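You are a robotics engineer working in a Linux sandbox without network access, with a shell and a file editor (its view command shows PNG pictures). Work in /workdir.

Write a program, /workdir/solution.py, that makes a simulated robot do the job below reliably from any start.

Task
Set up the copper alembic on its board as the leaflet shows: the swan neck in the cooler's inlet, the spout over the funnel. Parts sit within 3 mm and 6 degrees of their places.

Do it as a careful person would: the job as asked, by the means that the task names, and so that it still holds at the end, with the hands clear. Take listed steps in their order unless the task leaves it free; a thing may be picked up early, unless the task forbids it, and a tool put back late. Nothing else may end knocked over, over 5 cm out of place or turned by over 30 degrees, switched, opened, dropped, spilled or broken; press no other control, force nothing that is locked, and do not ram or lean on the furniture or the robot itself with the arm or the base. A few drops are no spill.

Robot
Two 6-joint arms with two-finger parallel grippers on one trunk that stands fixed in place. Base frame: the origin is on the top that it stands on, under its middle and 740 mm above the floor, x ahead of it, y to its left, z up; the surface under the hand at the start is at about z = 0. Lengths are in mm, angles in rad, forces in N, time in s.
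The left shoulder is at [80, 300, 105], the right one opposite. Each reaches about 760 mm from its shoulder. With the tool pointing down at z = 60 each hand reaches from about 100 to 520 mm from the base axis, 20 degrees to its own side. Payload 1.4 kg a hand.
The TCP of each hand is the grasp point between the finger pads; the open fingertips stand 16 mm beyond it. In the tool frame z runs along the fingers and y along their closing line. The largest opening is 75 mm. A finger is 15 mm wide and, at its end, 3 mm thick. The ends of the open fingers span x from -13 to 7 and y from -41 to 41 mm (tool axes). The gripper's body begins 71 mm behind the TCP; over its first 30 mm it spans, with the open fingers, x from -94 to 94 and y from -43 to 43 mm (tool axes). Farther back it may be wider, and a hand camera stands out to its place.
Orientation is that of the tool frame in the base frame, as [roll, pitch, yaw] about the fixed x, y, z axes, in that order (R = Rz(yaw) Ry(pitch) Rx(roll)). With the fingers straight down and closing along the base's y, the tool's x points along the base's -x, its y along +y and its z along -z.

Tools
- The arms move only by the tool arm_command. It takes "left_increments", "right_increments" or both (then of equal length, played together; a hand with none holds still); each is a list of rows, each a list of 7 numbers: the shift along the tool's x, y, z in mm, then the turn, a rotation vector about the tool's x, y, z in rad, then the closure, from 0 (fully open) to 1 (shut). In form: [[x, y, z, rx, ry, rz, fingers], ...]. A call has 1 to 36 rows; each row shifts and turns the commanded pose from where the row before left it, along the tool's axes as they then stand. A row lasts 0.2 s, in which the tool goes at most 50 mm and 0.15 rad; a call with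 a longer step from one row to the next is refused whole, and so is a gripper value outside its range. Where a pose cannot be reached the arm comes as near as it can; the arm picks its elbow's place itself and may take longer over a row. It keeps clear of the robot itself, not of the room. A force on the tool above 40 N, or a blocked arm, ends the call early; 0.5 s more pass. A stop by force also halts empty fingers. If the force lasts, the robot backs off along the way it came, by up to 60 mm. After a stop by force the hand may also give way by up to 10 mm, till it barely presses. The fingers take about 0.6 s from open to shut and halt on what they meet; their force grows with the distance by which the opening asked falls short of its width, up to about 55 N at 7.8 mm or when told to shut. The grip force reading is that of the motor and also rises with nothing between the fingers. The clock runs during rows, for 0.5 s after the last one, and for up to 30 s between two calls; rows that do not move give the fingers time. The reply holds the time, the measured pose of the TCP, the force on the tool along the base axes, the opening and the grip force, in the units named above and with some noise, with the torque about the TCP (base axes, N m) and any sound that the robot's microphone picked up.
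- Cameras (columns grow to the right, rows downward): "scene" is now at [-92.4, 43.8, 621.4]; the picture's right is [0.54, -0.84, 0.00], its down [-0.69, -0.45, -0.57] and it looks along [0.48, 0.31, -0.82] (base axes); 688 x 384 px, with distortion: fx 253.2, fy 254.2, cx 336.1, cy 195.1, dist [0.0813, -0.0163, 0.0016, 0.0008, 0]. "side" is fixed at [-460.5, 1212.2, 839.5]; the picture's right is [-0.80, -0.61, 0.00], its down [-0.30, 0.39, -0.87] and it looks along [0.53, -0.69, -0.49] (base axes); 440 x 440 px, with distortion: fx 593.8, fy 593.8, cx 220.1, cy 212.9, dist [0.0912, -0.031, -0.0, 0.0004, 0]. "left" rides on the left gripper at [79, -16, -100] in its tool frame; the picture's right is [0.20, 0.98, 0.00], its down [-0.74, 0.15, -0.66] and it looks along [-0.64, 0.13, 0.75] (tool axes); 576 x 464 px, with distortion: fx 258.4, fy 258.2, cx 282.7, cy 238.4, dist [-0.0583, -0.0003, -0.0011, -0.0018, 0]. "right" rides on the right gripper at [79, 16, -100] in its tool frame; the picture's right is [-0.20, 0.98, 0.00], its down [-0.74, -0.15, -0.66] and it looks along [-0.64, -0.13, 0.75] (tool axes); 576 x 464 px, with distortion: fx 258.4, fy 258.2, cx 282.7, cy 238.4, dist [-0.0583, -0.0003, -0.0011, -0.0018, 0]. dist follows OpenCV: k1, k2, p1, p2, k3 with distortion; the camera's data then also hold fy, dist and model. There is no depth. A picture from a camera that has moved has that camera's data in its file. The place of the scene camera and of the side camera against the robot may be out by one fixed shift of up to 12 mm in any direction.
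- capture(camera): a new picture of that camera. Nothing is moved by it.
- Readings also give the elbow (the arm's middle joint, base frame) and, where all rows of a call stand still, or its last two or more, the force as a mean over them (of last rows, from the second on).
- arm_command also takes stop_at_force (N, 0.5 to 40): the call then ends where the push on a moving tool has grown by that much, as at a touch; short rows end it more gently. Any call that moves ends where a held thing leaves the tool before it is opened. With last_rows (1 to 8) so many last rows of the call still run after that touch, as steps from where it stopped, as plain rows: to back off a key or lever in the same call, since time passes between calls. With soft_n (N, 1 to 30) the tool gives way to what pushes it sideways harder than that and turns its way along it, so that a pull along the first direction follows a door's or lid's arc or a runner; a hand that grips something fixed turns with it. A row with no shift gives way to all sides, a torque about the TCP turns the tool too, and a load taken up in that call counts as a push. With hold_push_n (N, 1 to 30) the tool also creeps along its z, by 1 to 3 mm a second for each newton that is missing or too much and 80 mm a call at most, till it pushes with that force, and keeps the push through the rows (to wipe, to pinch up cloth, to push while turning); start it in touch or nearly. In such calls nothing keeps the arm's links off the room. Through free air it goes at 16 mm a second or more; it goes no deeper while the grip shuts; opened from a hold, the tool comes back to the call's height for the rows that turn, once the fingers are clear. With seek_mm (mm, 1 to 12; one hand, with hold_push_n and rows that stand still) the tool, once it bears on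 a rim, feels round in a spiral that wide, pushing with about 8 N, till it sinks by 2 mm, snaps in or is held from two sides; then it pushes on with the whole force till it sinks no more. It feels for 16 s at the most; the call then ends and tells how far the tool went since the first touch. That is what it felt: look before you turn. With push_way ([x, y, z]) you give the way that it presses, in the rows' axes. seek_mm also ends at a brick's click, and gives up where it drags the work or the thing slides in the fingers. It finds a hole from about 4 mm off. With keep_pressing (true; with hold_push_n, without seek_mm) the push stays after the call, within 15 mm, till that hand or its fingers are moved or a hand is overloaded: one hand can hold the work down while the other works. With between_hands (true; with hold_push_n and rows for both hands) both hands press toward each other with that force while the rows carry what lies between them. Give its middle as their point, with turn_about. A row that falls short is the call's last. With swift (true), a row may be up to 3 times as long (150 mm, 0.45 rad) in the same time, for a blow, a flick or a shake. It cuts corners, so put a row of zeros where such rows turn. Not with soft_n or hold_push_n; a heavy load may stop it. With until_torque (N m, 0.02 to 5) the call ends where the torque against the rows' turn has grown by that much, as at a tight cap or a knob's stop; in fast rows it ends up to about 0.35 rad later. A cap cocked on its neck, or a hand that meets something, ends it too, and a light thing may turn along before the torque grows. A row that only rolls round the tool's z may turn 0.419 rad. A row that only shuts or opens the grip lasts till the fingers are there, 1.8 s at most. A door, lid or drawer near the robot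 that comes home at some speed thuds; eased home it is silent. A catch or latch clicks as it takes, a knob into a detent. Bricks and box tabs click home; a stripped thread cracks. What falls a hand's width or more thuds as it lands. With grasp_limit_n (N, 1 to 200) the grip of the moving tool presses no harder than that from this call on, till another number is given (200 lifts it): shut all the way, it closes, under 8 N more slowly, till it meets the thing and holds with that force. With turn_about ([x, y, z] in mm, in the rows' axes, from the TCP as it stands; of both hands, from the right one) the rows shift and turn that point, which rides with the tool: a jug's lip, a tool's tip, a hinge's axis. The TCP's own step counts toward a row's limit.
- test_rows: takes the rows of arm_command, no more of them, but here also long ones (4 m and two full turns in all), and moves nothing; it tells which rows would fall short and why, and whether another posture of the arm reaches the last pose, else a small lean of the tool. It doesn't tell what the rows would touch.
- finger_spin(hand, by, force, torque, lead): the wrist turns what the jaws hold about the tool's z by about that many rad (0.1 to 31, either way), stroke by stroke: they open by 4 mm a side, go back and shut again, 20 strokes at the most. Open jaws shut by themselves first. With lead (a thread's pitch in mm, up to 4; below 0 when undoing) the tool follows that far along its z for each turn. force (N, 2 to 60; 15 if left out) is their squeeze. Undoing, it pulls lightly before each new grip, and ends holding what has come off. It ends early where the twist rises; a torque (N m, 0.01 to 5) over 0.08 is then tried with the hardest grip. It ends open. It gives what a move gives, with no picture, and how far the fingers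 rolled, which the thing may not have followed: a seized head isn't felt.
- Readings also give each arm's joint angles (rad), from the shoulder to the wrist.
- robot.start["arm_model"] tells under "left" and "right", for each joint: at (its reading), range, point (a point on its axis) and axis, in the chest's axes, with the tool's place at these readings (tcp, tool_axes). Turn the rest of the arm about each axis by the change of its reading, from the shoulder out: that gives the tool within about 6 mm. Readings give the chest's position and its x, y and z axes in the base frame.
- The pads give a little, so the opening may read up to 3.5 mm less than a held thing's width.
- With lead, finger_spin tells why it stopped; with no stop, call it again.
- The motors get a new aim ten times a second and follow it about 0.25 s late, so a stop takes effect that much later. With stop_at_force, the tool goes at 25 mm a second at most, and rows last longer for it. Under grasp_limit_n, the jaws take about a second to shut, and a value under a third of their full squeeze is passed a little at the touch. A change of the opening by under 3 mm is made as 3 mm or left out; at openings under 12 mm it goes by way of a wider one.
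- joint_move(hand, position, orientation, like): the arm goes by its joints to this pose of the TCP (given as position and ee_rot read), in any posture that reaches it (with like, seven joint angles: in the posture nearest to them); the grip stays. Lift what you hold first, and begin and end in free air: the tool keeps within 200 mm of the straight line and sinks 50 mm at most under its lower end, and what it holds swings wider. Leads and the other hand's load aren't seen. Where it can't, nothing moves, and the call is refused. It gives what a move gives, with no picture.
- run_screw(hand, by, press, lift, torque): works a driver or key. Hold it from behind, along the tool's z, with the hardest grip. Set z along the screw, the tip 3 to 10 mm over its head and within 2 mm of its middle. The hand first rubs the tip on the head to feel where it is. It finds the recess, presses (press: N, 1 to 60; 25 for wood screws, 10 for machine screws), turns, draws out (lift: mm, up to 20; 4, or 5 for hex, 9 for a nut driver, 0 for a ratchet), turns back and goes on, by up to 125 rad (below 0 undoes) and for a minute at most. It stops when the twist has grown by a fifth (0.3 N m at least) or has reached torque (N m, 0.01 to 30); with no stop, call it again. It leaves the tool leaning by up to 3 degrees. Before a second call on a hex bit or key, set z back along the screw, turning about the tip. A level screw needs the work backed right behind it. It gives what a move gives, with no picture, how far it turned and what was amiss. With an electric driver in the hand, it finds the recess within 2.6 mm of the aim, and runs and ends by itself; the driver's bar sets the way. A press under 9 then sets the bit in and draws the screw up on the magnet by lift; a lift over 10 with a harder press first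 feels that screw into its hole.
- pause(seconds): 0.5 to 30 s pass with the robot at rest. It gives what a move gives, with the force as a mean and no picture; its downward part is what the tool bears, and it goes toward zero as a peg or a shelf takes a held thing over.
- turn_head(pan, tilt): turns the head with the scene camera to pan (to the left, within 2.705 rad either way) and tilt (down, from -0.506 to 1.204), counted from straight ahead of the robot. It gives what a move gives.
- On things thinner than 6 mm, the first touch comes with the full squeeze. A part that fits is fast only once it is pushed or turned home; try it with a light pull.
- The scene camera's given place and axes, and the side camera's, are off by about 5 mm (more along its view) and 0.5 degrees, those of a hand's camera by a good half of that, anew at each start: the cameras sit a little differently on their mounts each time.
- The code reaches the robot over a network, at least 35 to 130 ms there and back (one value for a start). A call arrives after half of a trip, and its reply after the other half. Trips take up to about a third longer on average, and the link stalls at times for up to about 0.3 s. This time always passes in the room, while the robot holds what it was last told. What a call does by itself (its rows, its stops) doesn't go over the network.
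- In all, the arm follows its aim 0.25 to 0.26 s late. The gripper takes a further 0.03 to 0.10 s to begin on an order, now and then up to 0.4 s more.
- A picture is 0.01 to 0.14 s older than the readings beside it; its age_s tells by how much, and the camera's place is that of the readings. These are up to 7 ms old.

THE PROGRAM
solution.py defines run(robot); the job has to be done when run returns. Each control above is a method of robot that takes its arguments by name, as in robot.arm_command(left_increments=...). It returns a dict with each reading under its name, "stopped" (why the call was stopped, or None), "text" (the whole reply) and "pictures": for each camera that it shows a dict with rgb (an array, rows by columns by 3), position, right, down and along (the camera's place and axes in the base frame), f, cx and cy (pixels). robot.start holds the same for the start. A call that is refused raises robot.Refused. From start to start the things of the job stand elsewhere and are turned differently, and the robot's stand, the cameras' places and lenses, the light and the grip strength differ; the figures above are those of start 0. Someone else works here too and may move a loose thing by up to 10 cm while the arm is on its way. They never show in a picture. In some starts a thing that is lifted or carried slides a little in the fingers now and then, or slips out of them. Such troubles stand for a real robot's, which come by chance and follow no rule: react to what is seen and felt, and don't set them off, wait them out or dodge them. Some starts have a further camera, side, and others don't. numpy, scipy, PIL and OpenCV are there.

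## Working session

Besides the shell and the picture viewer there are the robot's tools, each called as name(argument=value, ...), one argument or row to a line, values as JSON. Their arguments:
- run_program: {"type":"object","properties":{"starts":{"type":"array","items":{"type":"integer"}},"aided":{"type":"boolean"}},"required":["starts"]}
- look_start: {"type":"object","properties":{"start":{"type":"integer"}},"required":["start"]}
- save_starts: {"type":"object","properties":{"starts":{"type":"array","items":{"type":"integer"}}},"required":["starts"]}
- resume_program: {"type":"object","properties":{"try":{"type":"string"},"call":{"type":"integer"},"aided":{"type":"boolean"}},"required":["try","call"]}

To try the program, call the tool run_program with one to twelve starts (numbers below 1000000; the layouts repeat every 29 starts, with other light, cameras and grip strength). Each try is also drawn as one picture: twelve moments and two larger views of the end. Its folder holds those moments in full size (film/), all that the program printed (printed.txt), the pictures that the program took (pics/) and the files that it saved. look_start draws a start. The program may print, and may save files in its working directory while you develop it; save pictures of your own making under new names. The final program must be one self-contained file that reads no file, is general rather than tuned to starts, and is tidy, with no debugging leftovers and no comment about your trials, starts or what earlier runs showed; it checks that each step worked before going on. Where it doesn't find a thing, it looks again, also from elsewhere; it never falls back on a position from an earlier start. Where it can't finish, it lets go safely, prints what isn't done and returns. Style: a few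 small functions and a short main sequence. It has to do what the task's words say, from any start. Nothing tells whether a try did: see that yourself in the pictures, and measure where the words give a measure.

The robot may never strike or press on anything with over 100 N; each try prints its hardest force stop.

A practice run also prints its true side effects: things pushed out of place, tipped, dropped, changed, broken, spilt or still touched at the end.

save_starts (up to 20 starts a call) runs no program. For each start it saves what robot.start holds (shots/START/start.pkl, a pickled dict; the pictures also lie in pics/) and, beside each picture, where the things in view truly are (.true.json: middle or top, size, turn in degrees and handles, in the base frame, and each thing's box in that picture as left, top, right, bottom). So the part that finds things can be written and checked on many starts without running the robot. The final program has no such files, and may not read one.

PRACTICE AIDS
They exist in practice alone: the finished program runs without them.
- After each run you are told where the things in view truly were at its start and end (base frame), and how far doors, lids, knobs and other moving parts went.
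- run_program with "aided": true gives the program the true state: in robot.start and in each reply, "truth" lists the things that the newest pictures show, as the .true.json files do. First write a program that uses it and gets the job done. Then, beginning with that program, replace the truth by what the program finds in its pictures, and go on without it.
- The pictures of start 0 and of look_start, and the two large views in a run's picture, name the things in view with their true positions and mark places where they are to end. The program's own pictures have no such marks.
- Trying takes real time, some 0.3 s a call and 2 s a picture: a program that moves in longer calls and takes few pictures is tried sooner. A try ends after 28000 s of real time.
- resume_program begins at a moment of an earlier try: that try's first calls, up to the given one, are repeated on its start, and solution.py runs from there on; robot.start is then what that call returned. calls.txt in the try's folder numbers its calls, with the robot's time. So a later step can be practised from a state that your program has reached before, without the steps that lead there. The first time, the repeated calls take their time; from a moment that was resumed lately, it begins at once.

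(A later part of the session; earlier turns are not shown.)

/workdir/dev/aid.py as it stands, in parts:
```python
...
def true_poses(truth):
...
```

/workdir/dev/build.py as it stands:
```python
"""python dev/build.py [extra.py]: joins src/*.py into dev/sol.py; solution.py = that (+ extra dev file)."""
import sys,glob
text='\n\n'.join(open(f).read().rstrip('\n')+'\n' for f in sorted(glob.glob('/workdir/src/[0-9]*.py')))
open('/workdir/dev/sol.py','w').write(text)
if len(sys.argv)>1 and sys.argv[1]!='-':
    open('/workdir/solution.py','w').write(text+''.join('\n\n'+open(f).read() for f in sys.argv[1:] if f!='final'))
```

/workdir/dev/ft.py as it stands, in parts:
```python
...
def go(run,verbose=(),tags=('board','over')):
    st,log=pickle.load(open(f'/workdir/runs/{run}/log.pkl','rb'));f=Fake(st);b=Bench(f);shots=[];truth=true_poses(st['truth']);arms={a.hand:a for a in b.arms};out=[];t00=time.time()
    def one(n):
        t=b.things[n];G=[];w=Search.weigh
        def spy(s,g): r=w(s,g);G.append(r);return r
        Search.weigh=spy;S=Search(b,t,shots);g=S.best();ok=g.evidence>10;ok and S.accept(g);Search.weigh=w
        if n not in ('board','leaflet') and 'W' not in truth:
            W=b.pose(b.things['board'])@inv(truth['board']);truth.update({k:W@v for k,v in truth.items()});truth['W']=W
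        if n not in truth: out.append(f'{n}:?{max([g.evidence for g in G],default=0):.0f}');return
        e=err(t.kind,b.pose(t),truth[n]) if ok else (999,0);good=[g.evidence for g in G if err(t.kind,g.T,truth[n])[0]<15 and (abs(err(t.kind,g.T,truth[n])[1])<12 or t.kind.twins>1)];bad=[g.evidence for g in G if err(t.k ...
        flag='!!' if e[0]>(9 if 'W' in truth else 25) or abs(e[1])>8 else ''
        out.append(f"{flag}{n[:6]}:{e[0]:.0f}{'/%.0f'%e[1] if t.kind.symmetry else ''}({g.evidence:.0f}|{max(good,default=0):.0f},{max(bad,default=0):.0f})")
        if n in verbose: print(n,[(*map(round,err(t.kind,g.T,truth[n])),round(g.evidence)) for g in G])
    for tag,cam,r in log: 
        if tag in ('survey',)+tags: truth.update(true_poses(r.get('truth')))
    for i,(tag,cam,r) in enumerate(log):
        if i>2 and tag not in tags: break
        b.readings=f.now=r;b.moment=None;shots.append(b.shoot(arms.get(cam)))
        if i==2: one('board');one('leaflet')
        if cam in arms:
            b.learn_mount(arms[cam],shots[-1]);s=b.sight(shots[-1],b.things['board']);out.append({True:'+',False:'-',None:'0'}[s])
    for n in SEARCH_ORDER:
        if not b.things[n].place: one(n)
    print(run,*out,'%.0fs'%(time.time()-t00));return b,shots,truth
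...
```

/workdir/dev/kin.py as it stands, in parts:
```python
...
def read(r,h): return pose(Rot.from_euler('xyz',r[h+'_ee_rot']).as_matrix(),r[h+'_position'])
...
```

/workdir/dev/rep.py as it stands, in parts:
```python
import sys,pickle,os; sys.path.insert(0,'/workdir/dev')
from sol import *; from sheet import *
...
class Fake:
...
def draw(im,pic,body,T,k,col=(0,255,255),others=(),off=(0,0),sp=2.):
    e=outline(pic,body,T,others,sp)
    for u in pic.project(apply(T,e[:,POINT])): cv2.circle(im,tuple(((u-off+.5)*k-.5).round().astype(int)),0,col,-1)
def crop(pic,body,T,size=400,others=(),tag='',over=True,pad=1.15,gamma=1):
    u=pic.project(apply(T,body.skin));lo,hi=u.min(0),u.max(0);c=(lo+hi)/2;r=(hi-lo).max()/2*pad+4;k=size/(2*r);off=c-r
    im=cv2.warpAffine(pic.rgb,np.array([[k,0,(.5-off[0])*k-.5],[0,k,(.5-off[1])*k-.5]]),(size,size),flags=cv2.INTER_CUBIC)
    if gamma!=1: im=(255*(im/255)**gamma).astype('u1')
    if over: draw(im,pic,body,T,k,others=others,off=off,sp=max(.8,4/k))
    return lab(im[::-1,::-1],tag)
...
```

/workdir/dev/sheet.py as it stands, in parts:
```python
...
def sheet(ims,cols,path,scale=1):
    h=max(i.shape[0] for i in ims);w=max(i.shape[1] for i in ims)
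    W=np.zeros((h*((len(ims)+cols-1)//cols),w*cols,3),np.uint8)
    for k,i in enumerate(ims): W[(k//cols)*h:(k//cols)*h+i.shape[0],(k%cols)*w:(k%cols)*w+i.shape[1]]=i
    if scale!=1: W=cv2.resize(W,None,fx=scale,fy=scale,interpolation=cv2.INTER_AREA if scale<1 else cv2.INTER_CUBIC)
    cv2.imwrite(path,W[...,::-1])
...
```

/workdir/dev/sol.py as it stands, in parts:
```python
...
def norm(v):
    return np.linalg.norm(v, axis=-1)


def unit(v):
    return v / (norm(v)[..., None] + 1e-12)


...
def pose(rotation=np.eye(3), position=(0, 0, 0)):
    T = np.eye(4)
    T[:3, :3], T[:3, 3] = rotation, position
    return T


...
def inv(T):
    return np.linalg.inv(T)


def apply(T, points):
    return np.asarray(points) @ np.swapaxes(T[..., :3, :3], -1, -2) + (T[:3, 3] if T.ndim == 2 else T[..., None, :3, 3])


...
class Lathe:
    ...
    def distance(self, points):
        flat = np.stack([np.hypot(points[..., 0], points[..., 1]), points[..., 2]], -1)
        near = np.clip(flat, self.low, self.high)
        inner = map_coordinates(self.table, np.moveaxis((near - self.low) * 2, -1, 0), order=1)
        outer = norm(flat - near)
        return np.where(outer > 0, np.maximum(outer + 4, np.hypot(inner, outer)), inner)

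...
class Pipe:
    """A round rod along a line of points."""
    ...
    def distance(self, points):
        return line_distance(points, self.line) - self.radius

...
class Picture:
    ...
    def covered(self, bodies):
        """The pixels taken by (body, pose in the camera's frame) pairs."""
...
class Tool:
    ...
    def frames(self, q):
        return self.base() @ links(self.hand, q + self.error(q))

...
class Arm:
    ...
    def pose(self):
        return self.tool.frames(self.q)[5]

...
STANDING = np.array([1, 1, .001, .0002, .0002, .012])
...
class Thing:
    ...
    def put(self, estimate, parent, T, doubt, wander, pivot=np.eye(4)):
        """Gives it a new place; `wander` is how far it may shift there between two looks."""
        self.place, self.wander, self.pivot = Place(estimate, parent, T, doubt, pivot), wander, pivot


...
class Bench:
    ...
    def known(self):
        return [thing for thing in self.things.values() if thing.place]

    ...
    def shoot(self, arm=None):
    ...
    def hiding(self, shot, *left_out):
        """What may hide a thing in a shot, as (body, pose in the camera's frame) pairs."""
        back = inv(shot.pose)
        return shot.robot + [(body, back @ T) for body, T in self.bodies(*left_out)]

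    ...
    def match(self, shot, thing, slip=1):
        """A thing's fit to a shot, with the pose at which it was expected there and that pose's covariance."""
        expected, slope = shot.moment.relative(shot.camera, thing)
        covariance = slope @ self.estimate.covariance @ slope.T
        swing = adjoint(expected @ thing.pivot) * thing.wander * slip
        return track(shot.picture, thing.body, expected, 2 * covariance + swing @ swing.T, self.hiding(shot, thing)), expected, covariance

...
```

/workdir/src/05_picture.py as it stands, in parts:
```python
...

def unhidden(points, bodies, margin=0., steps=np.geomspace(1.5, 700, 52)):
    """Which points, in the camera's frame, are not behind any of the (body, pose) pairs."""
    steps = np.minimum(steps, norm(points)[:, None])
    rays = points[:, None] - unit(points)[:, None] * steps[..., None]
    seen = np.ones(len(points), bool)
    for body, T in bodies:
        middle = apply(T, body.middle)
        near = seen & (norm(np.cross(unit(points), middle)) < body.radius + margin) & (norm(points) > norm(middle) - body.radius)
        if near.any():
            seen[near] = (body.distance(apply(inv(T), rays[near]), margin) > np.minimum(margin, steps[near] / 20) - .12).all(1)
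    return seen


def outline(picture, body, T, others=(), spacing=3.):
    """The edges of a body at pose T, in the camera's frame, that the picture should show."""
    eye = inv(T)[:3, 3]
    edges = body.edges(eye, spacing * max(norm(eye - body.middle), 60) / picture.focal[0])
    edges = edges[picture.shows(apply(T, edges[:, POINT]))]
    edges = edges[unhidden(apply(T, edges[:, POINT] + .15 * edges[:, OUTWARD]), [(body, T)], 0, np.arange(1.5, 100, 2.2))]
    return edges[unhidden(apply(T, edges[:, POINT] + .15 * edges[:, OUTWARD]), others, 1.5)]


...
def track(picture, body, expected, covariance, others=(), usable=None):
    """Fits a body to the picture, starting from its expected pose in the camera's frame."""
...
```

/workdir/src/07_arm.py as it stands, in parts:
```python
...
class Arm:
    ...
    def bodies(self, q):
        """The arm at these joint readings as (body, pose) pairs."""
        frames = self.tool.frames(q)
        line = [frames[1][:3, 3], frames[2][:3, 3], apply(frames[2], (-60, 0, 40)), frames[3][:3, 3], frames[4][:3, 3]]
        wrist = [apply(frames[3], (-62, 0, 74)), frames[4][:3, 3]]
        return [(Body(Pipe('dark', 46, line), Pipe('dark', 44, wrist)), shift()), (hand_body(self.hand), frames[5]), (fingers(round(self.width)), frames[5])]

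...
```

run_program(
  starts=[58,61,63],
  aided=true,
)

```text
start 58: the program ran to its end; ended at 1441 s after 685 calls; force stops 0; side effects: none; picture: runs/018_start58/film.png
truly, at the start (base frame, mm): still board middle [298.0, 186.0, 12.0], turned 143.0 degrees; spirit burner middle [119.0, 429.0, 26.0], turned -21.0 degrees; burner tripod middle [276.0, 440.0, 40.0], turned 126.0 degrees; copper pot middle [155.0, 590.0, 46.0], turned 11.0 degrees; herb sieve middle [342.0, 607.0, 21.0], turned 42.0 degrees; herb column middle [494.0, 528.0, 31.0], turned -95.0 degrees; cooler pillar middle [446.0, -122.0, 84.0], turned -88.0 degrees; receiver bottle middle [297.0, -243.0, 30.0], turned 92.0 degrees; small funnel middle [150.0, -36.0, 42.0], turned -69.0 degrees; coil cooler middle [305.0, -73.0, 50.0], turned 23.0 degrees; swan neck helmet middle [470.0, -76.0, 52.0], turned -63.0 degrees; still thermometer middle [171.0, -92.0, 58.0], turned -69.0 degrees; leaflet middle [605.0, 228.0, 133.0], turned -88.0 degrees; helmet rest middle [444.0, -67.0, 20.0], turned -88.0 degrees; glass rest middle [160.0, -64.0, 20.0], turned -69.0 degrees; stepped side middle [430.0, 715.0, 92.0], turned 180.0 degrees
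truly, at the end (base frame, mm): still board middle [298.0, 186.0, 12.0], turned 143.0 degrees; spirit burner middle [341.0, 128.0, 41.0], turned -59.0 degrees; burner tripod middle [341.0, 127.0, 51.0], turned 24.0 degrees; copper pot middle [341.0, 127.0, 129.0], turned -88.0 degrees; herb sieve middle [341.0, 127.0, 180.0], turned 4.0 degrees; herb column middle [342.0, 128.0, 197.0], turned -154.0 degrees; cooler pillar middle [226.0, 215.0, 67.0], turned -36.0 degrees; receiver bottle middle [261.0, 260.0, 45.0], turned 81.0 degrees; small funnel middle [150.0, -36.0, 42.0], turned -69.0 degrees; coil cooler middle [305.0, -73.0, 50.0], turned 23.0 degrees; swan neck helmet middle [470.0, -76.0, 52.0], turned -63.0 degrees; still thermometer middle [171.0, -92.0, 58.0], turned -69.0 degrees
tripod: the other kit is not seen
tripod: the other kit is not seen
funnel: the other kit is not seen
funnel: the other kit is not seen
funnel: the other kit is not seen
funnel: the other kit is not seen
funnel: the other kit is not seen
funnel: the other kit is not seen
funnel: the other kit is not seen
funnel: the other kit is not seen
funnel: the other kit is not seen
funnel: the other kit is not seen
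Stopped: the funnel could not be seated.
Not in place: funnel, cooler, helmet, thermometer
calls 685 pics 200 1190s

start 61: the program ran to its end; ended at 699 s after 369 calls; force stops 0; side effects: none; picture: runs/018_start61/film.png
truly, at the start (base frame, mm): still board middle [309.0, -115.0, 12.0], turned -92.0 degrees; spirit burner middle [141.0, -157.0, 26.0], turned -40.0 degrees; burner tripod middle [286.0, 153.0, 40.0], turned 9.0 degrees; copper pot middle [152.0, 188.0, 46.0], turned -81.0 degrees; herb sieve middle [424.0, 148.0, 21.0], turned -97.0 degrees; herb column middle [607.0, 135.0, 31.0], turned 106.0 degrees; cooler pillar middle [380.0, -465.0, 84.0], turned -109.0 degrees; receiver bottle middle [132.0, -16.0, 30.0], turned 177.0 degrees; small funnel middle [254.0, -303.0, 42.0], turned -83.0 degrees; coil cooler middle [268.0, -464.0, 50.0], turned 175.0 degrees; swan neck helmet middle [533.0, -490.0, 30.0], turned -80.0 degrees; still thermometer middle [261.0, -363.0, 58.0], turned -83.0 degrees; helmet rest middle [398.0, -413.0, 20.0], turned -109.0 degrees; glass rest middle [258.0, -333.0, 20.0], turned -83.0 degrees; stepped side middle [430.0, 415.0, 92.0], turned 180.0 degrees; stepped side middle [495.0, 415.0, 92.0], turned 180.0 degrees
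truly, at the end (base frame, mm): still board middle [309.0, -115.0, 12.0], turned -92.0 degrees; spirit burner middle [330.0, -45.0, 41.0], turned -11.0 degrees; burner tripod middle [331.0, -46.0, 51.0], turned 28.0 degrees; copper pot middle [152.0, 188.0, 46.0], turned -81.0 degrees; herb sieve middle [424.0, 148.0, 21.0], turned -97.0 degrees; herb column middle [607.0, 135.0, 31.0], turned 106.0 degrees; cooler pillar middle [380.0, -465.0, 84.0], turned -109.0 degrees; receiver bottle middle [132.0, -16.0, 30.0], turned 177.0 degrees; small funnel middle [254.0, -303.0, 42.0], turned -83.0 degrees; coil cooler middle [268.0, -464.0, 50.0], turned 175.0 degrees; swan neck helmet middle [533.0, -490.0, 30.0], turned -80.0 degrees; still thermometer middle [261.0, -363.0, 58.0], turned -83.0 degrees; glass rest middle [258.0, -333.0, 20.0], turned -83.0 degrees
burner: the burner is not seen
pot: the column is not seen
pot: the helmet is not seen
pot: the helmet is not seen
pot: the helmet is not seen
pot: the helmet is not seen
pot: the helmet is not seen
pot: the helmet is not seen
pot: the helmet is not seen
pot: the helmet is not seen
pot: the helmet is not seen
Stopped: the pot could not be seated.
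Not in place: pot, sieve, column, pillar, bottle, funnel, cooler, helmet, thermometer
calls 369 pics 110 499s

start 63: the program ran to its end; ended at 694 s after 233 calls; force stops 0; side effects: none; picture: runs/018_start63/film.png
truly, at the start (base frame, mm): still board middle [329.0, 95.0, 12.0], turned -90.0 degrees; spirit burner middle [155.0, 112.0, 26.0], turned -58.0 degrees; burner tripod middle [252.0, 312.0, 40.0], turned -82.0 degrees; copper pot middle [127.0, 495.0, 46.0], turned 14.0 degrees; herb sieve middle [338.0, 440.0, 21.0], turned 139.0 degrees; herb column middle [453.0, 435.0, 31.0], turned 91.0 degrees; cooler pillar middle [387.0, -216.0, 84.0], turned -110.0 degrees; receiver bottle middle [370.0, -297.0, 30.0], turned 157.0 degrees; small funnel middle [140.0, -95.0, 42.0], turned -85.0 degrees; coil cooler middle [147.0, 2.0, 50.0], turned -177.0 degrees; swan neck helmet middle [227.0, -317.0, 30.0], turned -114.0 degrees; still thermometer middle [146.0, -155.0, 58.0], turned -85.0 degrees; helmet rest middle [406.0, -165.0, 20.0], turned -110.0 degrees; leaflet middle [614.0, 90.0, 133.0], turned -91.0 degrees; stepped side middle [430.0, 615.0, 92.0], turned 180.0 degrees; stepped side middle [495.0, 615.0, 92.0], turned 180.0 degrees
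truly, at the end (base frame, mm): still board middle [329.0, 95.0, 12.0], turned -90.0 degrees; spirit burner middle [155.0, 112.0, 26.0], turned -58.0 degrees; burner tripod middle [252.0, 312.0, 40.0], turned -82.0 degrees; copper pot middle [127.0, 495.0, 46.0], turned 14.0 degrees; herb sieve middle [338.0, 440.0, 21.0], turned 139.0 degrees; herb column middle [453.0, 435.0, 31.0], turned 91.0 degrees; cooler pillar middle [387.0, -216.0, 84.0], turned -110.0 degrees; receiver bottle middle [370.0, -297.0, 30.0], turned 157.0 degrees; small funnel middle [140.0, -95.0, 42.0], turned -85.0 degrees; coil cooler middle [147.0, 2.0, 50.0], turned -177.0 degrees; swan neck helmet middle [227.0, -317.0, 30.0], turned -114.0 degrees; still thermometer middle [146.0, -155.0, 58.0], turned -85.0 degrees
burner: the burner is not seen
burner: the burner is not seen
burner: the burner is not seen
burner: the burner is not seen
burner: the burner is not seen
burner: the burner is not seen
burner: the burner is not seen
burner: the burner is not seen
burner: the burner is not seen
burner: the burner is not seen
Stopped: the burner could not be seated.
Not in place: burner, tripod, pot, sieve, column, pillar, bottle, funnel, cooler, helmet, thermometer
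calls 233 pics 92 483s
```

```bash
cd /workdir && cut -c1-150 runs/018_start63/trace.txt | head -90
```

```text
-- seek board call 8 pic 3
   guess 211 [328.9  95.7   0.  -90.5] on None
-- seek leaflet call 8 pic 3
   guess 149 [613.1  88.5   0.   -1.7] on None
-- seek other kit call 30 pic 11
   guess 66 [425.2 617.1   0.    0.3] on None
      weak other kit 290 0.41 slip 1 pic 11
      weak other kit 219 0.38 slip 1 pic 11
-- seek pot call 30 pic 11
   guess 134 [119.1 500.5   0.   -0.1] on None
-- seek helmet rest call 30 pic 11
   guess 91 [ 399.4 -162.7    0.    69.9] on None
-- seek glass rest call 30 pic 11
   guess 51 [ 134.9 -123.4    0.    95. ] on None
      weak board 155 0.31 slip 1 pic 12
   guess 62 [ 134.1 -124.1    0.    95.4] on None
      weak glass rest 46 0.38 slip 1 pic 12
-- seek tripod call 33 pic 12
   guess 313 [245.8 312.9   0.   37.8] on None
-- seek pillar call 33 pic 12
   guess 114 [ 380.7 -214.3   25.4 -111.3] on helmet rest
-- seek helmet call 33 pic 12
   guess 125 [ 251.2 -274.    -6.4 -116.1] on None
-- seek cooler call 33 pic 12
   guess 33 [143.9 -16.8   0.  176.4] on None
   guess 37 [146.1 -18.8   0.  179.7] on None
   guess 35 [ 145.3  -17.2    0.  -180. ] on None
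-- seek column call 39 pic 14
   guess 116 [461.  427.8   0.   -0.2] on None
-- seek sieve call 39 pic 14
   guess 104 [338.8 435.    0.    0. ] on None
-- seek bottle call 39 pic 14
   guess 91 [ 369.4 -301.4    0.    -0.5] on None
-- seek funnel call 39 pic 14
   guess 170 [139.7 -98.8  20.7  94.9] on glass rest
-- seek thermometer call 39 pic 14
   guess 73 [ 144.8 -158.3    8.4  -84.9] on glass rest
-- seek burner call 39 pic 14
   guess 85 [153.9 110.3   0.    0.7] on None
      weak other kit 215 0.40 slip 1 pic 15
-- take burner call 41 pic 15
   plan left merit 0.59 tilt 14 Grip(y=0, z=28, width=50, opening=70, merit=1.0) False
      weak other kit 158 0.28 slip 1 pic 16
      weak burner 116 0.20 slip 1 pic 17
      weak burner 115 0.25 slip 5 pic 17
-- recover the burner is not seen call 46 pic 17
-- seek burner call 53 pic 20
   guess 26 [155.6 108.1   0.    0.8] on None
   guess 45 [155.1 109.1   0.    0.7] on None
   guess 52 [153.7 108.   -0.    1. ] on None
      weak other kit 213 0.41 slip 1 pic 23
-- take burner call 61 pic 23
   plan left merit 0.59 tilt 14 Grip(y=0, z=28, width=50, opening=70, merit=1.0) False
      weak other kit 160 0.30 slip 1 pic 24
      weak burner 114 0.20 slip 1 pic 25
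      weak burner 114 0.24 slip 5 pic 25
-- recover the burner is not seen call 66 pic 25
-- seek burner call 73 pic 28
   guess 24 [155.2 108.1   0.    1. ] on None
   guess 39 [154.4 108.6  -0.    1. ] on None
   guess 40 [154.4 108.3   0.    1. ] on None
      weak other kit 212 0.42 slip 1 pic 31
-- take burner call 81 pic 31
   plan left merit 0.59 tilt 14 Grip(y=0, z=28, width=50, opening=70, merit=1.0) False
      weak other kit 159 0.30 slip 1 pic 32
      weak burner 54 0.40 slip 1 pic 32
      weak burner 115 0.27 slip 1 pic 33
      weak burner 115 0.26 slip 5 pic 33
-- recover the burner is not seen call 86 pic 33
-- seek burner call 93 pic 36
   guess 26 [154.8 108.2   0.    1. ] on None
   guess 46 [155.1 108.1   0.    1. ] on None
      weak other kit 212 0.41 slip 1 pic 38
-- take burner call 98 pic 38
   plan left merit 0.59 tilt 14 Grip(y=0, z=28, width=50, opening=70, merit=1.0) False
      weak other kit 159 0.30 slip 1 pic 39
      weak burner 54 0.42 slip 1 pic 39
      weak burner 115 0.26 slip 1 pic 40
      weak burner 114 0.25 slip 5 pic 40
-- recover the burner is not seen call 103 pic 40
-- seek burner call 110 pic 43
   guess 25 [154.9 108.1   0.    0.9] on None
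   guess 40 [154.8 108.9   0.    0.9] on None
   guess 46 [155.1 107.8   0.    0.9] on None
      weak other kit 210 0.39 slip 1 pic 46
-- take burner call 118 pic 46
   plan left merit 0.59 tilt 14 Grip(y=0, z=28, width=50, opening=70, merit=1.0) False
      weak other kit 159 0.29 slip 1 pic 47
      weak burner 116 0.20 slip 1 pic 48
      weak burner 115 0.24 slip 5 pic 48
```

```bash
cd /workdir && cut -c1-150 runs/018_start61/trace.txt | head -130
```

```text
-- seek board call 9 pic 3
   guess 206 [ 308.6 -110.5    0.   -91.8] on None
-- seek leaflet call 9 pic 3
   guess 159 [ 610.3 -137.5    0.     3. ] on None
-- seek other kit call 31 pic 11
   guess 167 [436.5 408.3   0.   -1.4] on None
-- seek pot call 31 pic 11
   guess 200 [154.4 185.2   0.    0.2] on None
-- seek helmet rest call 31 pic 11
   guess 93 [ 395.8 -418.7    0.    70.2] on None
-- seek glass rest call 31 pic 11
   guess 32 [ 255.4 -337.1    0.    96.3] on None
   guess 47 [ 256.5 -336.6    0.    96.4] on None
-- seek tripod call 34 pic 12
   guess 330 [288.5 147.9   0.    8.4] on None
-- seek pillar call 34 pic 12
   guess 121 [ 378.8 -472.1   25.2 -109.9] on helmet rest
-- seek helmet call 34 pic 12
   guess 157 [ 522.7 -444.4   -2.1  -81.3] on None
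-- seek cooler call 34 pic 12
   guess 22 [ 263.4 -485.6    0.   169.7] on None
   guess 42 [ 264.5 -485.     0.   175.1] on None
   guess 59 [ 264.2 -483.9    0.   175. ] on None
-- seek column call 40 pic 14
   guess 97 [619.6 120.    0.    0.3] on None
-- seek sieve call 40 pic 14
   guess 102 [430.6 141.3   0.   -0.2] on None
-- seek bottle call 40 pic 14
   guess 78 [133.4 -16.    0.    9. ] on None
-- seek funnel call 40 pic 14
   guess 100 [ 253.9 -308.2   20.5   96.3] on glass rest
-- seek thermometer call 40 pic 14
   guess 80 [ 260.2 -369.6    8.4  -83.9] on glass rest
-- seek burner call 40 pic 14
   guess 45 [ 142.4 -160.9    0.    -0.3] on None
   guess 48 [ 141.7 -161.     0.     0.8] on None
-- take burner call 45 pic 16
   plan left merit 0.60 tilt 21 Grip(y=0, z=28, width=50, opening=70, merit=1.0) False
      weak other kit 153 0.29 slip 1 pic 17
      weak burner 144 0.13 slip 1 pic 19
      weak burner 137 0.12 slip 5 pic 19
-- recover the burner is not seen call 52 pic 19
-- seek burner call 59 pic 22
   guess 22 [149.8 -76.4   0.   -0. ] on None
   guess 39 [150.1 -76.7   0.    0.1] on None
   guess 50 [150.9 -76.5   0.    0.1] on None
-- take burner call 67 pic 25
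   plan left merit 0.60 tilt 21 Grip(y=0, z=28, width=50, opening=70, merit=1.0) False
      weak other kit 88 0.30 slip 1 pic 26
-- put burner call 83 pic 30
   plan merit 0.67 False
   side 10.64 height 46.32 1
   side 2.18 height 10.04 1
   side 1.07 height 8.30 1
   side 1.41 height 13.85 1
   side 1.15 height 11.71 1
   side 0.38 height 12.18 1
   side 0.31 height 10.74 1
   side 0.52 height 9.95 1
   side 0.91 height 2.03 1
   release side 1.09 height 0.55 force [0.3, -1.0, -1.8]
   DONE burner est [-0.1 -0.1 -0.7 -0.2 -0.3] true [-70.7  18.5  15. ] 279s unknowns 194
-- take tripod call 161 pic 41
   plan left merit 0.84 tilt 28 Grip(y=-39, z=80, width=16, opening=42, merit=1.0) False
-- put tripod call 174 pic 46
   plan merit 0.87 False
   side 9.93 height 49.62 2
   side 1.58 height 12.47 2
   side 1.46 height 16.67 2
   side 1.33 height 17.98 2
   side 0.58 height 16.09 2
   side 0.99 height 0.91 2
   release side 0.29 height 0.35 force [0.6, 0.6, -1.3]
   DONE tripod est [ 0.4 -0.4 -0.   0.  -0.1] true [-69.7  19.6  11. ] 345s unknowns 206
-- take pot call 241 pic 61
   plan right merit 0.97 tilt 28 Grip(y=0, z=90, width=55, opening=75.0, merit=1.0) False
      weak column 22 0.00 slip 1 pic 62
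-- recover the column is not seen call 245 pic 62
-- seek column call 252 pic 65
   guess 72 [610.2 127.9   0.   -0.1] on None
-- take pot call 254 pic 66
   plan right merit 0.97 tilt 28 Grip(y=0, z=90, width=55, opening=75.0, merit=1.0) False
      weak helmet 38 0.24 slip 1 pic 67
-- recover the helmet is not seen call 258 pic 67
-- seek helmet call 265 pic 70
   guess 70 [ 519.4 -437.1   -0.7  -80.6] on None
-- take pot call 267 pic 71
   plan right merit 0.97 tilt 28 Grip(y=0, z=90, width=55, opening=75.0, merit=1.0) False
      weak helmet 35 0.19 slip 1 pic 72
-- recover the helmet is not seen call 271 pic 72
-- seek helmet call 278 pic 75
   guess 70 [ 519.5 -437.    -0.2  -80.3] on None
-- take pot call 280 pic 76
   plan right merit 0.97 tilt 28 Grip(y=0, z=90, width=55, opening=75.0, merit=1.0) False
      weak helmet 35 0.24 slip 1 pic 77
-- recover the helmet is not seen call 284 pic 77
-- seek helmet call 291 pic 80
   guess 72 [ 522.2 -438.9   -2.7  -80.6] on None
-- take pot call 293 pic 81
   plan right merit 0.97 tilt 28 Grip(y=0, z=90, width=55, opening=75.0, merit=1.0) False
      weak helmet 35 0.24 slip 1 pic 82
-- recover the helmet is not seen call 297 pic 82
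-- seek helmet call 304 pic 85
   guess 70 [ 522.6 -439.1   -3.3  -80.6] on None
-- take pot call 306 pic 86
   plan right merit 0.97 tilt 28 Grip(y=0, z=90, width=55, opening=75.0, merit=1.0) False
      weak helmet 35 0.23 slip 1 pic 87
-- recover the helmet is not seen call 310 pic 87
-- seek helmet call 317 pic 90
   guess 71 [ 523.2 -439.4   -3.7  -80.6] on None
-- take pot call 319 pic 91
   plan right merit 0.97 tilt 28 Grip(y=0, z=90, width=55, opening=75.0, merit=1.0) False
      weak helmet 35 0.27 slip 1 pic 92
-- recover the helmet is not seen call 323 pic 92
-- seek helmet call 330 pic 95
   guess 73 [ 523.5 -439.7   -4.1  -80.5] on None
-- take pot call 332 pic 96
   plan right merit 0.97 tilt 28 Grip(y=0, z=90, width=55, opening=75.0, merit=1.0) False
      weak helmet 35 0.23 slip 1 pic 97
-- recover the helmet is not seen call 336 pic 97
-- seek helmet call 343 pic 100
   guess 74 [ 524.1 -440.    -4.5  -80.5] on None
-- take pot call 345 pic 101
   plan right merit 0.97 tilt 28 Grip(y=0, z=90, width=55, opening=75.0, merit=1.0) False
      weak helmet 36 0.26 slip 1 pic 102
-- recover the helmet is not seen call 349 pic 102
-- seek helmet call 356 pic 105
   guess 74 [ 524.5 -440.2   -5.   -80.6] on None
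-- take pot call 358 pic 106
   plan right merit 0.97 tilt 28 Grip(y=0, z=90, width=55, opening=75.0, merit=1.0) False
```

```bash
cd /workdir && cut -c1-150 runs/018_start58/trace.txt | head -230
```

```text
-- seek board call 8 pic 3
   guess 174 [286.5 192.6   0.  142.7] on None
-- seek leaflet call 8 pic 3
   guess 157 [596.5 233.    0.    1.8] on None
-- seek other kit call 28 pic 11
   guess 118 [432.6 713.8   0.    0.3] on None
      weak other kit 245 0.41 slip 1 pic 11
      weak other kit 219 0.38 slip 1 pic 11
      weak other kit 362 0.35 slip 1 pic 11
-- seek pot call 28 pic 11
   guess 163 [153.1 593.9   0.    1.5] on None
-- seek helmet rest call 28 pic 11
   guess 93 [443.7 -61.9   0.   91.9] on None
-- seek glass rest call 28 pic 11
   guess 67 [160.1 -61.1   0.  110.9] on None
-- seek tripod call 28 pic 11
   guess 229 [274.6 441.2   0.    5.6] on None
-- seek pillar call 28 pic 11
   guess 99 [ 446.2 -117.7   25.1  -88.4] on helmet rest
-- seek helmet call 28 pic 11
   guess 112 [444.7 -17.   25.5 -63.5] on helmet rest
-- seek cooler call 28 pic 11
   guess 40 [302.6 -57.    0.   25.8] on None
   guess 31 [302.7 -56.9   0.   26.2] on None
   guess 43 [300.6 -49.9   0.   27.4] on None
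-- seek column call 34 pic 13
   guess 162 [495.5 531.6   0.    1.8] on None
-- seek sieve call 34 pic 13
   guess 73 [341.9 613.    0.    0.4] on None
-- seek bottle call 34 pic 13
   guess 122 [ 298.6 -242.1    0.     0.6] on None
-- seek funnel call 34 pic 13
   guess 85 [151.  -32.8  20.  110.9] on glass rest
-- seek thermometer call 34 pic 13
   guess 83 [172.2 -89.1   8.3 -69. ] on glass rest
-- seek burner call 34 pic 13
   guess 76 [117.  431.9   0.    0.4] on None
      weak other kit 164 0.36 slip 1 pic 14
-- take burner call 36 pic 14
   plan left merit 0.54 tilt 7 Grip(y=0, z=28, width=50, opening=70, merit=1.0) False
      weak other kit 126 0.40 slip 1 pic 15
-- put burner call 49 pic 19
   plan merit 0.67 False
   side 4.69 height 38.97 2
   side 1.42 height 12.35 2
   side 0.39 height 12.71 2
   side 0.64 height 0.86 2
   release side 0.32 height 0.70 force [0.7, -0.1, -0.3]
   DONE burner est [ 0.4 -0.4  0.4  0.3 -0.2] true [-69.2  20.4  15. ] 215s unknowns 188
      weak other kit 178 0.36 slip 1 pic 30
-- take tripod call 96 pic 30
   plan left merit 0.83 tilt 28 Grip(y=-39, z=80, width=16, opening=42, merit=1.0) False
      weak other kit 30 0.14 slip 1 pic 31
-- recover the other kit is not seen call 100 pic 31
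-- seek other kit call 107 pic 34
   guess 29 [427.6 717.5  -0.   -0.1] on None
   guess 67 [428.1 723.2  -0.    0.5] on None
      weak other kit 482 0.38 slip 1 pic 35
      weak other kit 173 0.39 slip 1 pic 35
      weak other kit 179 0.37 slip 1 pic 35
      weak other kit 176 0.35 slip 1 pic 36
-- take tripod call 112 pic 36
   plan left merit 0.83 tilt 28 Grip(y=-39, z=80, width=16, opening=42, merit=1.0) False
      weak other kit 32 0.16 slip 1 pic 37
-- recover the other kit is not seen call 116 pic 37
-- seek other kit call 123 pic 40
   guess 31 [427.1 719.5  -0.    0. ] on None
   guess 30 [427.1 719.5  -0.    0. ] on None
   guess 76 [425.5 723.6   0.    0.8] on None
      weak other kit 551 0.38 slip 1 pic 42
      weak other kit 172 0.39 slip 1 pic 42
      weak other kit 179 0.36 slip 1 pic 42
      weak other kit 175 0.35 slip 1 pic 43
-- take tripod call 131 pic 43
   plan left merit 0.83 tilt 28 Grip(y=-39, z=80, width=16, opening=42, merit=1.0) False
      weak other kit 33 0.23 slip 1 pic 44
-- put tripod call 145 pic 48
   plan merit 0.89 False
   side 4.32 height 47.22 2
   side 0.99 height 16.41 2
   side 0.31 height 15.66 2
   side 1.37 height 6.85 2
   side 1.25 height 1.93 2
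   release side 0.36 height 0.30 force [-1.1, 0.1, -0.7]
   DONE tripod est [ 0.2  0.3  0.1  0.  -0. ] true [-69.8  21.2  11. ] 404s unknowns 224
      weak other kit 157 0.34 slip 1 pic 61
-- take pot call 197 pic 61
   plan left merit 0.98 tilt 28 Grip(y=0, z=90, width=55, opening=75.0, merit=1.0) False
      weak other kit 122 0.32 slip 1 pic 62
-- put pot call 212 pic 66
   plan merit 0.98 False
   side 10.32 height 38.28 2
   side 2.01 height 12.58 2
   side 0.56 height 12.00 2
   side 0.08 height 1.67 2
   release side 0.30 height 0.67 force [0.4, 0.0, -1.7]
   DONE pot est [-0.1  0.4  0.1  0.5  0. ] true [-69.8  21.2  83. ] 464s unknowns 242
      weak other kit 169 0.38 slip 1 pic 77
-- take sieve call 258 pic 77
   plan left merit 0.73 tilt 28 Grip(y=0, z=39.5, width=14, opening=44, merit=1.0) False
      weak other kit 102 0.41 slip 1 pic 78
-- put sieve call 273 pic 82
   plan merit 0.71 False
   side 2.58 height 48.99 2
   side 0.84 height 19.45 2
   side 0.67 height 19.73 2
   side 0.74 height 1.32 2
   release side 0.29 height 0.36 force [-0.7, 0.0, -1.0]
   DONE sieve est [0.1 0.2 0.4 0.2 0.4] true [-69.8  21.2 159. ] 518s unknowns 254
      weak other kit 177 0.37 slip 1 pic 93
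-- take column call 314 pic 93
   plan left merit 0.92 tilt 35 Grip(y=0, z=50, width=52, opening=75.0, merit=1.0) False
      weak other kit 56 0.39 slip 1 pic 94
-- put column call 334 pic 98
   plan merit 0.96 False
   side 2.52 height 49.92 2
   side 1.28 height 15.60 2
   side 0.30 height 16.17 2
   side 0.25 height 1.59 2
   release side 0.26 height 0.16 force [1.4, 0.1, 0.0]
   DONE column est [ 0.3 -0.7  0.2  0.2  0.3] true [-70.   19.8 166. ] 577s unknowns 266
      weak other kit 119 0.35 slip 1 pic 109
-- take pillar call 373 pic 109
   plan right merit 0.91 tilt 35 Grip(y=0, z=102, width=32, opening=62, merit=1.0) False
      weak other kit 119 0.34 slip 1 pic 110
-- put pillar call 386 pic 114
   plan merit 0.96 False
   side 10.13 height 50.07 1
   side 0.82 height 14.44 1
   side 0.98 height 18.46 1
   side 0.48 height 17.62 1
   side 1.12 height 0.08 1
   release side 0.31 height 0.81 force [-0.4, 0.8, 0.2]
   DONE pillar est [ 0.1 -0.3  0.2  0.2  0.1] true [75.  20.2  9. ] 627s unknowns 284
-- take bottle call 432 pic 121
   plan left merit 0.57 tilt 35 Grip(y=0, z=32, width=40, opening=68, merit=1.0) False
-- put bottle call 452 pic 126
   plan merit 0.58 False
   side 3.56 height 41.15 2
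   side 1.66 height 10.32 2
   side 0.64 height 12.20 2
   side 2.93 height 1.01 2
   release side 0.62 height 1.06 force [0.8, 1.4, 6.6]
   DONE bottle est [-0.7  1.3  0.8  1.1  0.3] true [ 74.1 -36.8  15. ] 698s unknowns 302
      weak other kit 157 0.35 slip 1 pic 137
-- take funnel call 515 pic 137
   plan left merit 0.67 tilt 21 Grip(y=0, z=44, width=38, opening=64, merit=1.0) False
      weak other kit 120 0.18 slip 1 pic 138
-- recover the other kit is not seen call 519 pic 138
-- seek other kit call 526 pic 141
   guess 28 [426.1 719.7  -0.    0.1] on None
   guess 66 [426.2 722.9   0.    0.4] on None
      weak other kit 568 0.36 slip 1 pic 142
      weak other kit 172 0.38 slip 1 pic 142
      weak other kit 182 0.36 slip 1 pic 142
      weak other kit 158 0.37 slip 1 pic 143
-- take funnel call 531 pic 143
   plan left merit 0.67 tilt 21 Grip(y=0, z=44, width=38, opening=64, merit=1.0) False
      weak other kit 122 0.20 slip 1 pic 144
-- recover the other kit is not seen call 535 pic 144
-- seek other kit call 542 pic 147
   guess 32 [426.  720.2  -0.    0. ] on None
   guess 58 [427.1 722.5   0.    0.5] on None
      weak other kit 614 0.34 slip 1 pic 148
      weak other kit 170 0.41 slip 1 pic 148
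      weak other kit 182 0.38 slip 1 pic 148
      weak other kit 159 0.37 slip 1 pic 149
-- take funnel call 547 pic 149
   plan left merit 0.67 tilt 21 Grip(y=0, z=44, width=38, opening=64, merit=1.0) False
      weak other kit 124 0.20 slip 1 pic 150
-- recover the other kit is not seen call 551 pic 150
-- seek other kit call 558 pic 153
   guess 40 [426.1 720.7  -0.    0.1] on None
   guess 53 [426.2 720.7  -0.    0. ] on None
      weak other kit 182 0.38 slip 1 pic 154
      weak other kit 595 0.33 slip 1 pic 154
      weak other kit 158 0.35 slip 1 pic 155
-- take funnel call 563 pic 155
   plan left merit 0.67 tilt 21 Grip(y=0, z=44, width=38, opening=64, merit=1.0) False
      weak other kit 125 0.17 slip 1 pic 156
-- recover the other kit is not seen call 567 pic 156
-- seek other kit call 574 pic 159
   guess 33 [425.9 720.6  -0.    0.1] on None
   guess 43 [426.  720.6  -0.    0.1] on None
   guess 69 [426.8 724.5   0.    0.6] on None
      weak other kit 529 0.36 slip 1 pic 161
      weak other kit 177 0.40 slip 1 pic 161
      weak other kit 582 0.32 slip 1 pic 161
      weak other kit 180 0.36 slip 1 pic 161
      weak other kit 161 0.40 slip 1 pic 162
-- take funnel call 582 pic 162
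   plan left merit 0.67 tilt 21 Grip(y=0, z=44, width=38, opening=64, merit=1.0) False
      weak other kit 126 0.20 slip 1 pic 163
-- recover the other kit is not seen call 586 pic 163
-- seek other kit call 593 pic 166
   guess 30 [426.2 721.3   0.   -0. ] on None
   guess 57 [426.7 723.5   0.    0.7] on None
      weak other kit 678 0.34 slip 1 pic 167
      weak other kit 170 0.39 slip 1 pic 167
      weak other kit 181 0.37 slip 1 pic 167
      weak other kit 161 0.37 slip 1 pic 168
-- take funnel call 598 pic 168
   plan left merit 0.67 tilt 21 Grip(y=0, z=44, width=38, opening=64, merit=1.0) False
      weak other kit 127 0.19 slip 1 pic 169
-- recover the other kit is not seen call 602 pic 169
-- seek other kit call 609 pic 172
   guess 35 [426.2 721.3   0.    0. ] on None
   guess 64 [427.2 724.5   0.    0.6] on None
      weak other kit 547 0.35 slip 1 pic 173
      weak other kit 168 0.41 slip 1 pic 173
      weak other kit 182 0.39 slip 1 pic 173
      weak other kit 161 0.40 slip 1 pic 174
-- take funnel call 614 pic 174
   plan left merit 0.67 tilt 21 Grip(y=0, z=44, width=38, opening=64, merit=1.0) False
      weak other kit 125 0.18 slip 1 pic 175
-- recover the other kit is not seen call 618 pic 175
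-- seek other kit call 625 pic 178
   guess 30 [426.3 721.7   0.   -0. ] on None
   guess 19 [426.3 721.7   0.    0. ] on None
   guess 25 [426.3 721.7   0.   -0. ] on None
   guess 39 [426.5 724.9   0.    0.6] on None
      weak other kit 422 0.37 slip 1 pic 181
      weak other kit 169 0.40 slip 1 pic 181
      weak other kit 465 0.30 slip 1 pic 181
      weak other kit 160 0.39 slip 1 pic 182
-- take funnel call 636 pic 182
   plan left merit 0.67 tilt 21 Grip(y=0, z=44, width=38, opening=64, merit=1.0) False
      weak other kit 121 0.19 slip 1 pic 183
-- recover the other kit is not seen call 640 pic 183
-- seek other kit call 647 pic 186
```

```bash
cd /workdir && cat > dev/at.py <<'EOF'
"""helpers: a bench at a logged picture, things at their true poses"""
import sys; sys.path.insert(0,'/workdir/dev')
from rep import *
LOGS={}
def load(run):
    if run not in LOGS: LOGS.clear();LOGS[run]=pickle.load(open(f'/workdir/runs/{run}/log.pkl','rb'))
    return LOGS[run]
def at(run,i):
    st,log=load(run);f=Fake(st);b=Bench(f);truth=true_poses(st.get('truth'))
    for t,c,r in log[:i+1]: truth.update(true_poses(r.get('truth')))
    for n,T in truth.items(): b.things[n].put(b.estimate,None,T,STANDING,STANDING)
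    b.readings=f.now=log[i][2];arm={a.hand:a for a in b.arms}.get(log[i][1])
    return b,b.shoot(arm)
EOF
python - <<'EOF'
import sys; sys.path.insert(0,'/workdir/dev')
from at import *
ims=[]
for run,i in (('018_start61',66),('018_start61',61),('018_start58',137),('018_start58',30)):
    b,s=at(run,i);p=s.picture;im=p.rgb.copy()
    cols,rows=np.meshgrid(np.arange(688),np.arange(384))
    m=p.covered(s.robot);im=cv2.resize(im,None,fx=1.3,fy=1.3);m=cv2.resize(m.astype('u1'),im.shape[1::-1],interpolation=cv2.INTER_NEAREST)
    cv2.drawContours(im,cv2.findContours(m,cv2.RETR_LIST,cv2.CHAIN_APPROX_NONE)[0],-1,(255,0,0),1)
    for t in b.known(): draw(im,p,t.body,inv(s.pose)@b.pose(t),1.3,others=b.hiding(s,t))
    ims.append(im)
cv2.imwrite('/tmp/a.png',np.vstack([np.hstack(ims[i:i+2]) for i in (0,2)])[...,::-1])
EOF
```

```text
(no output)
```

View /tmp/a.png

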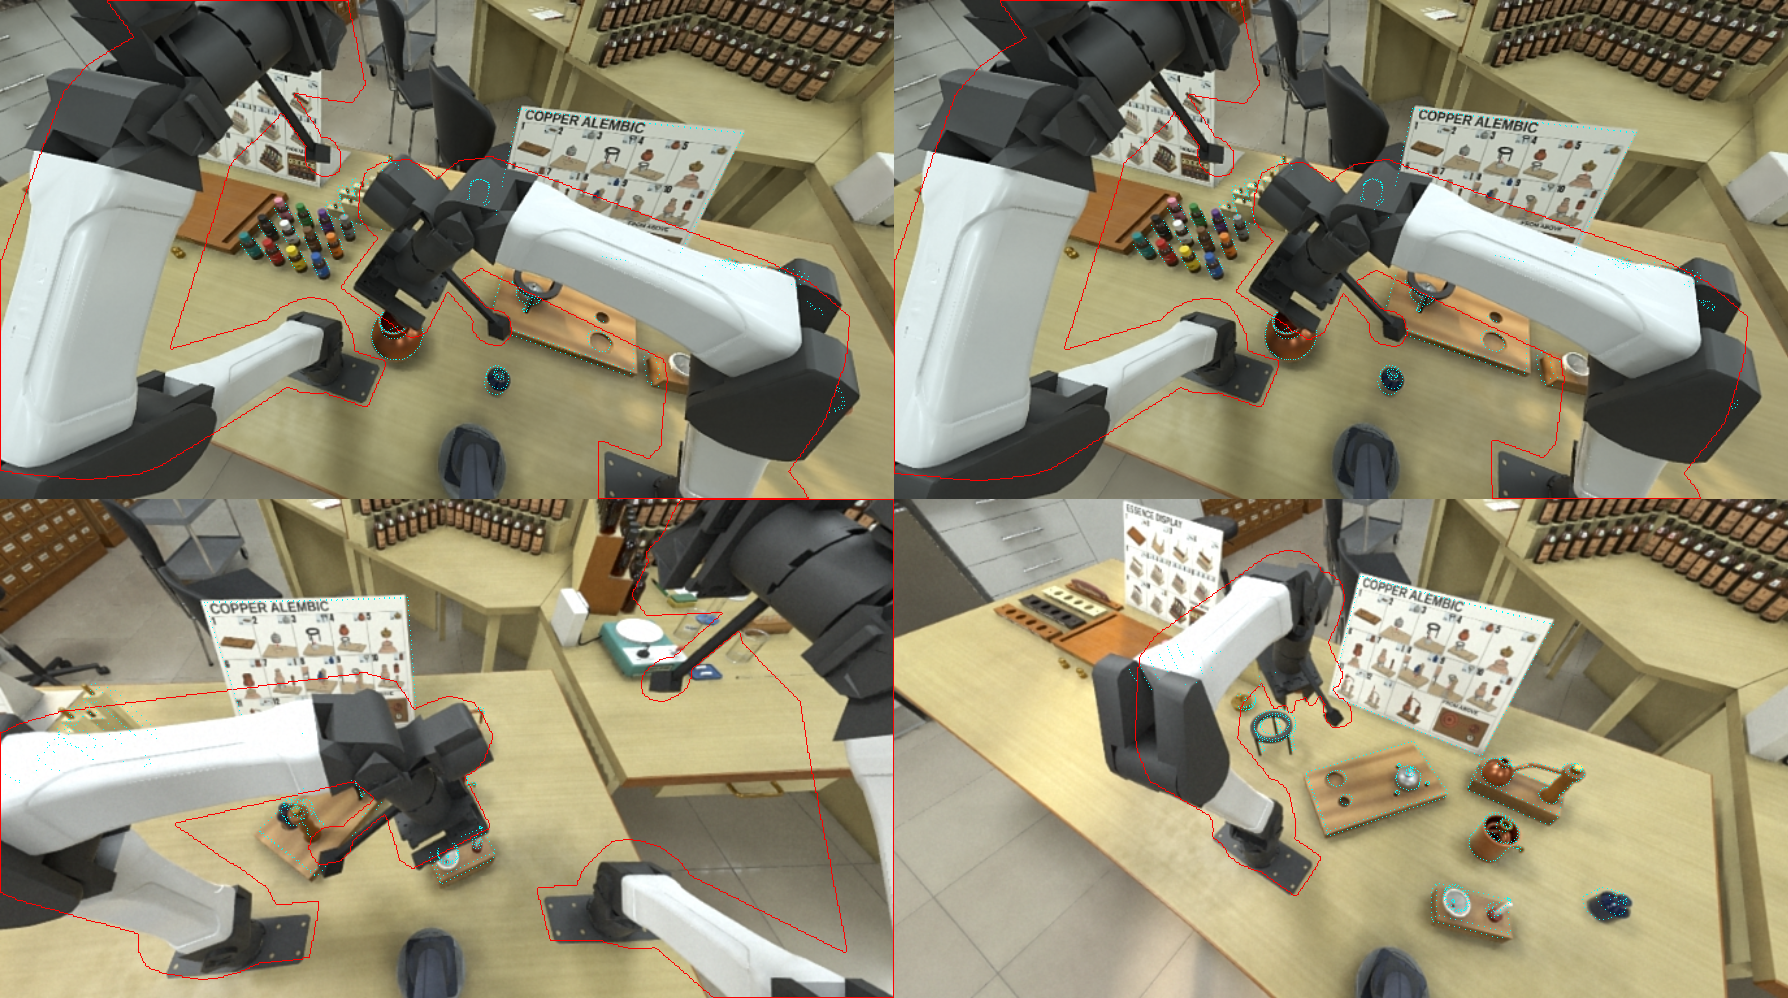

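```bash
cd /workdir && python - <<'EOF'
def sub(path, old, new, count=1):
    s=open(path).read(); assert s.count(old)>=1, (path, old); open(path,'w').write(s.replace(old,new,count))
s=open('src/05_picture.py').read()
a=s.index('def unhidden(');b=s.index('def outline(')
s=s[:a]+'''def unhidden(points, bodies, margin=0.):
    """Which points, in the camera's frame, are not behind any of the (body, pose) pairs."""
    seen, ways, depth = np.ones(len(points), bool), unit(points), norm(points)
    for body, T in bodies:
        middle = apply(T, body.middle)
        first = np.maximum(depth - ways @ middle - body.radius, 1.5)
        last = np.minimum(depth - ways @ middle + body.radius, depth)
        near = seen & (norm(np.cross(ways, middle)) < body.radius + margin) & (first < last)
        if near.any():
            steps = first[near, None] + np.outer((last - first)[near], np.linspace(0, 1, 52) ** 1.5)
            rays = points[near, None] - ways[near, None] * steps[..., None]
            seen[near] = (body.distance(apply(inv(T), rays), margin) > np.minimum(margin, steps / 20) - .12).all(1)
    return seen


'''+s[b:]
s=s.replace("[(body, T)], 0, np.arange(1.5, 100, 2.2))]","[(body, T)])]")
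open('src/05_picture.py','w').write(s)
sub('src/07_arm.py','apply(frames[2], (-60, 0, 40))','apply(frames[2], (-62, 0, 0))')
sub('src/07_arm.py',"Pipe('dark', 46, line)","Pipe('dark', 50, line)")
EOF
python dev/build.py; python - <<'EOF'
import sys; sys.path.insert(0,'/workdir/dev')
from at import *
ims=[]
for run,ii in (('018_start63',(16,32,20,21)),('018_start61',(17,26,27,28,29)),('018_start58',(15,16,17))):
  for i in ii:
    b,s=at(run,i);t=b.things['burner'];m=b.match(s,t)[0];m2=track(s.picture,t.body,m.T,np.diag([.01]*3+[1e-8]*3),b.hiding(s,t))
    ims+=[crop(s.picture,t.body,m.T,300,b.hiding(s,t),f'{run[-2:]} {i} {m.count:.0f} {m.quality:.2f}',o) for o in (False,True)]
sheet(ims,6,'/tmp/a.png',1)
EOF
```

```text
(no output)
```

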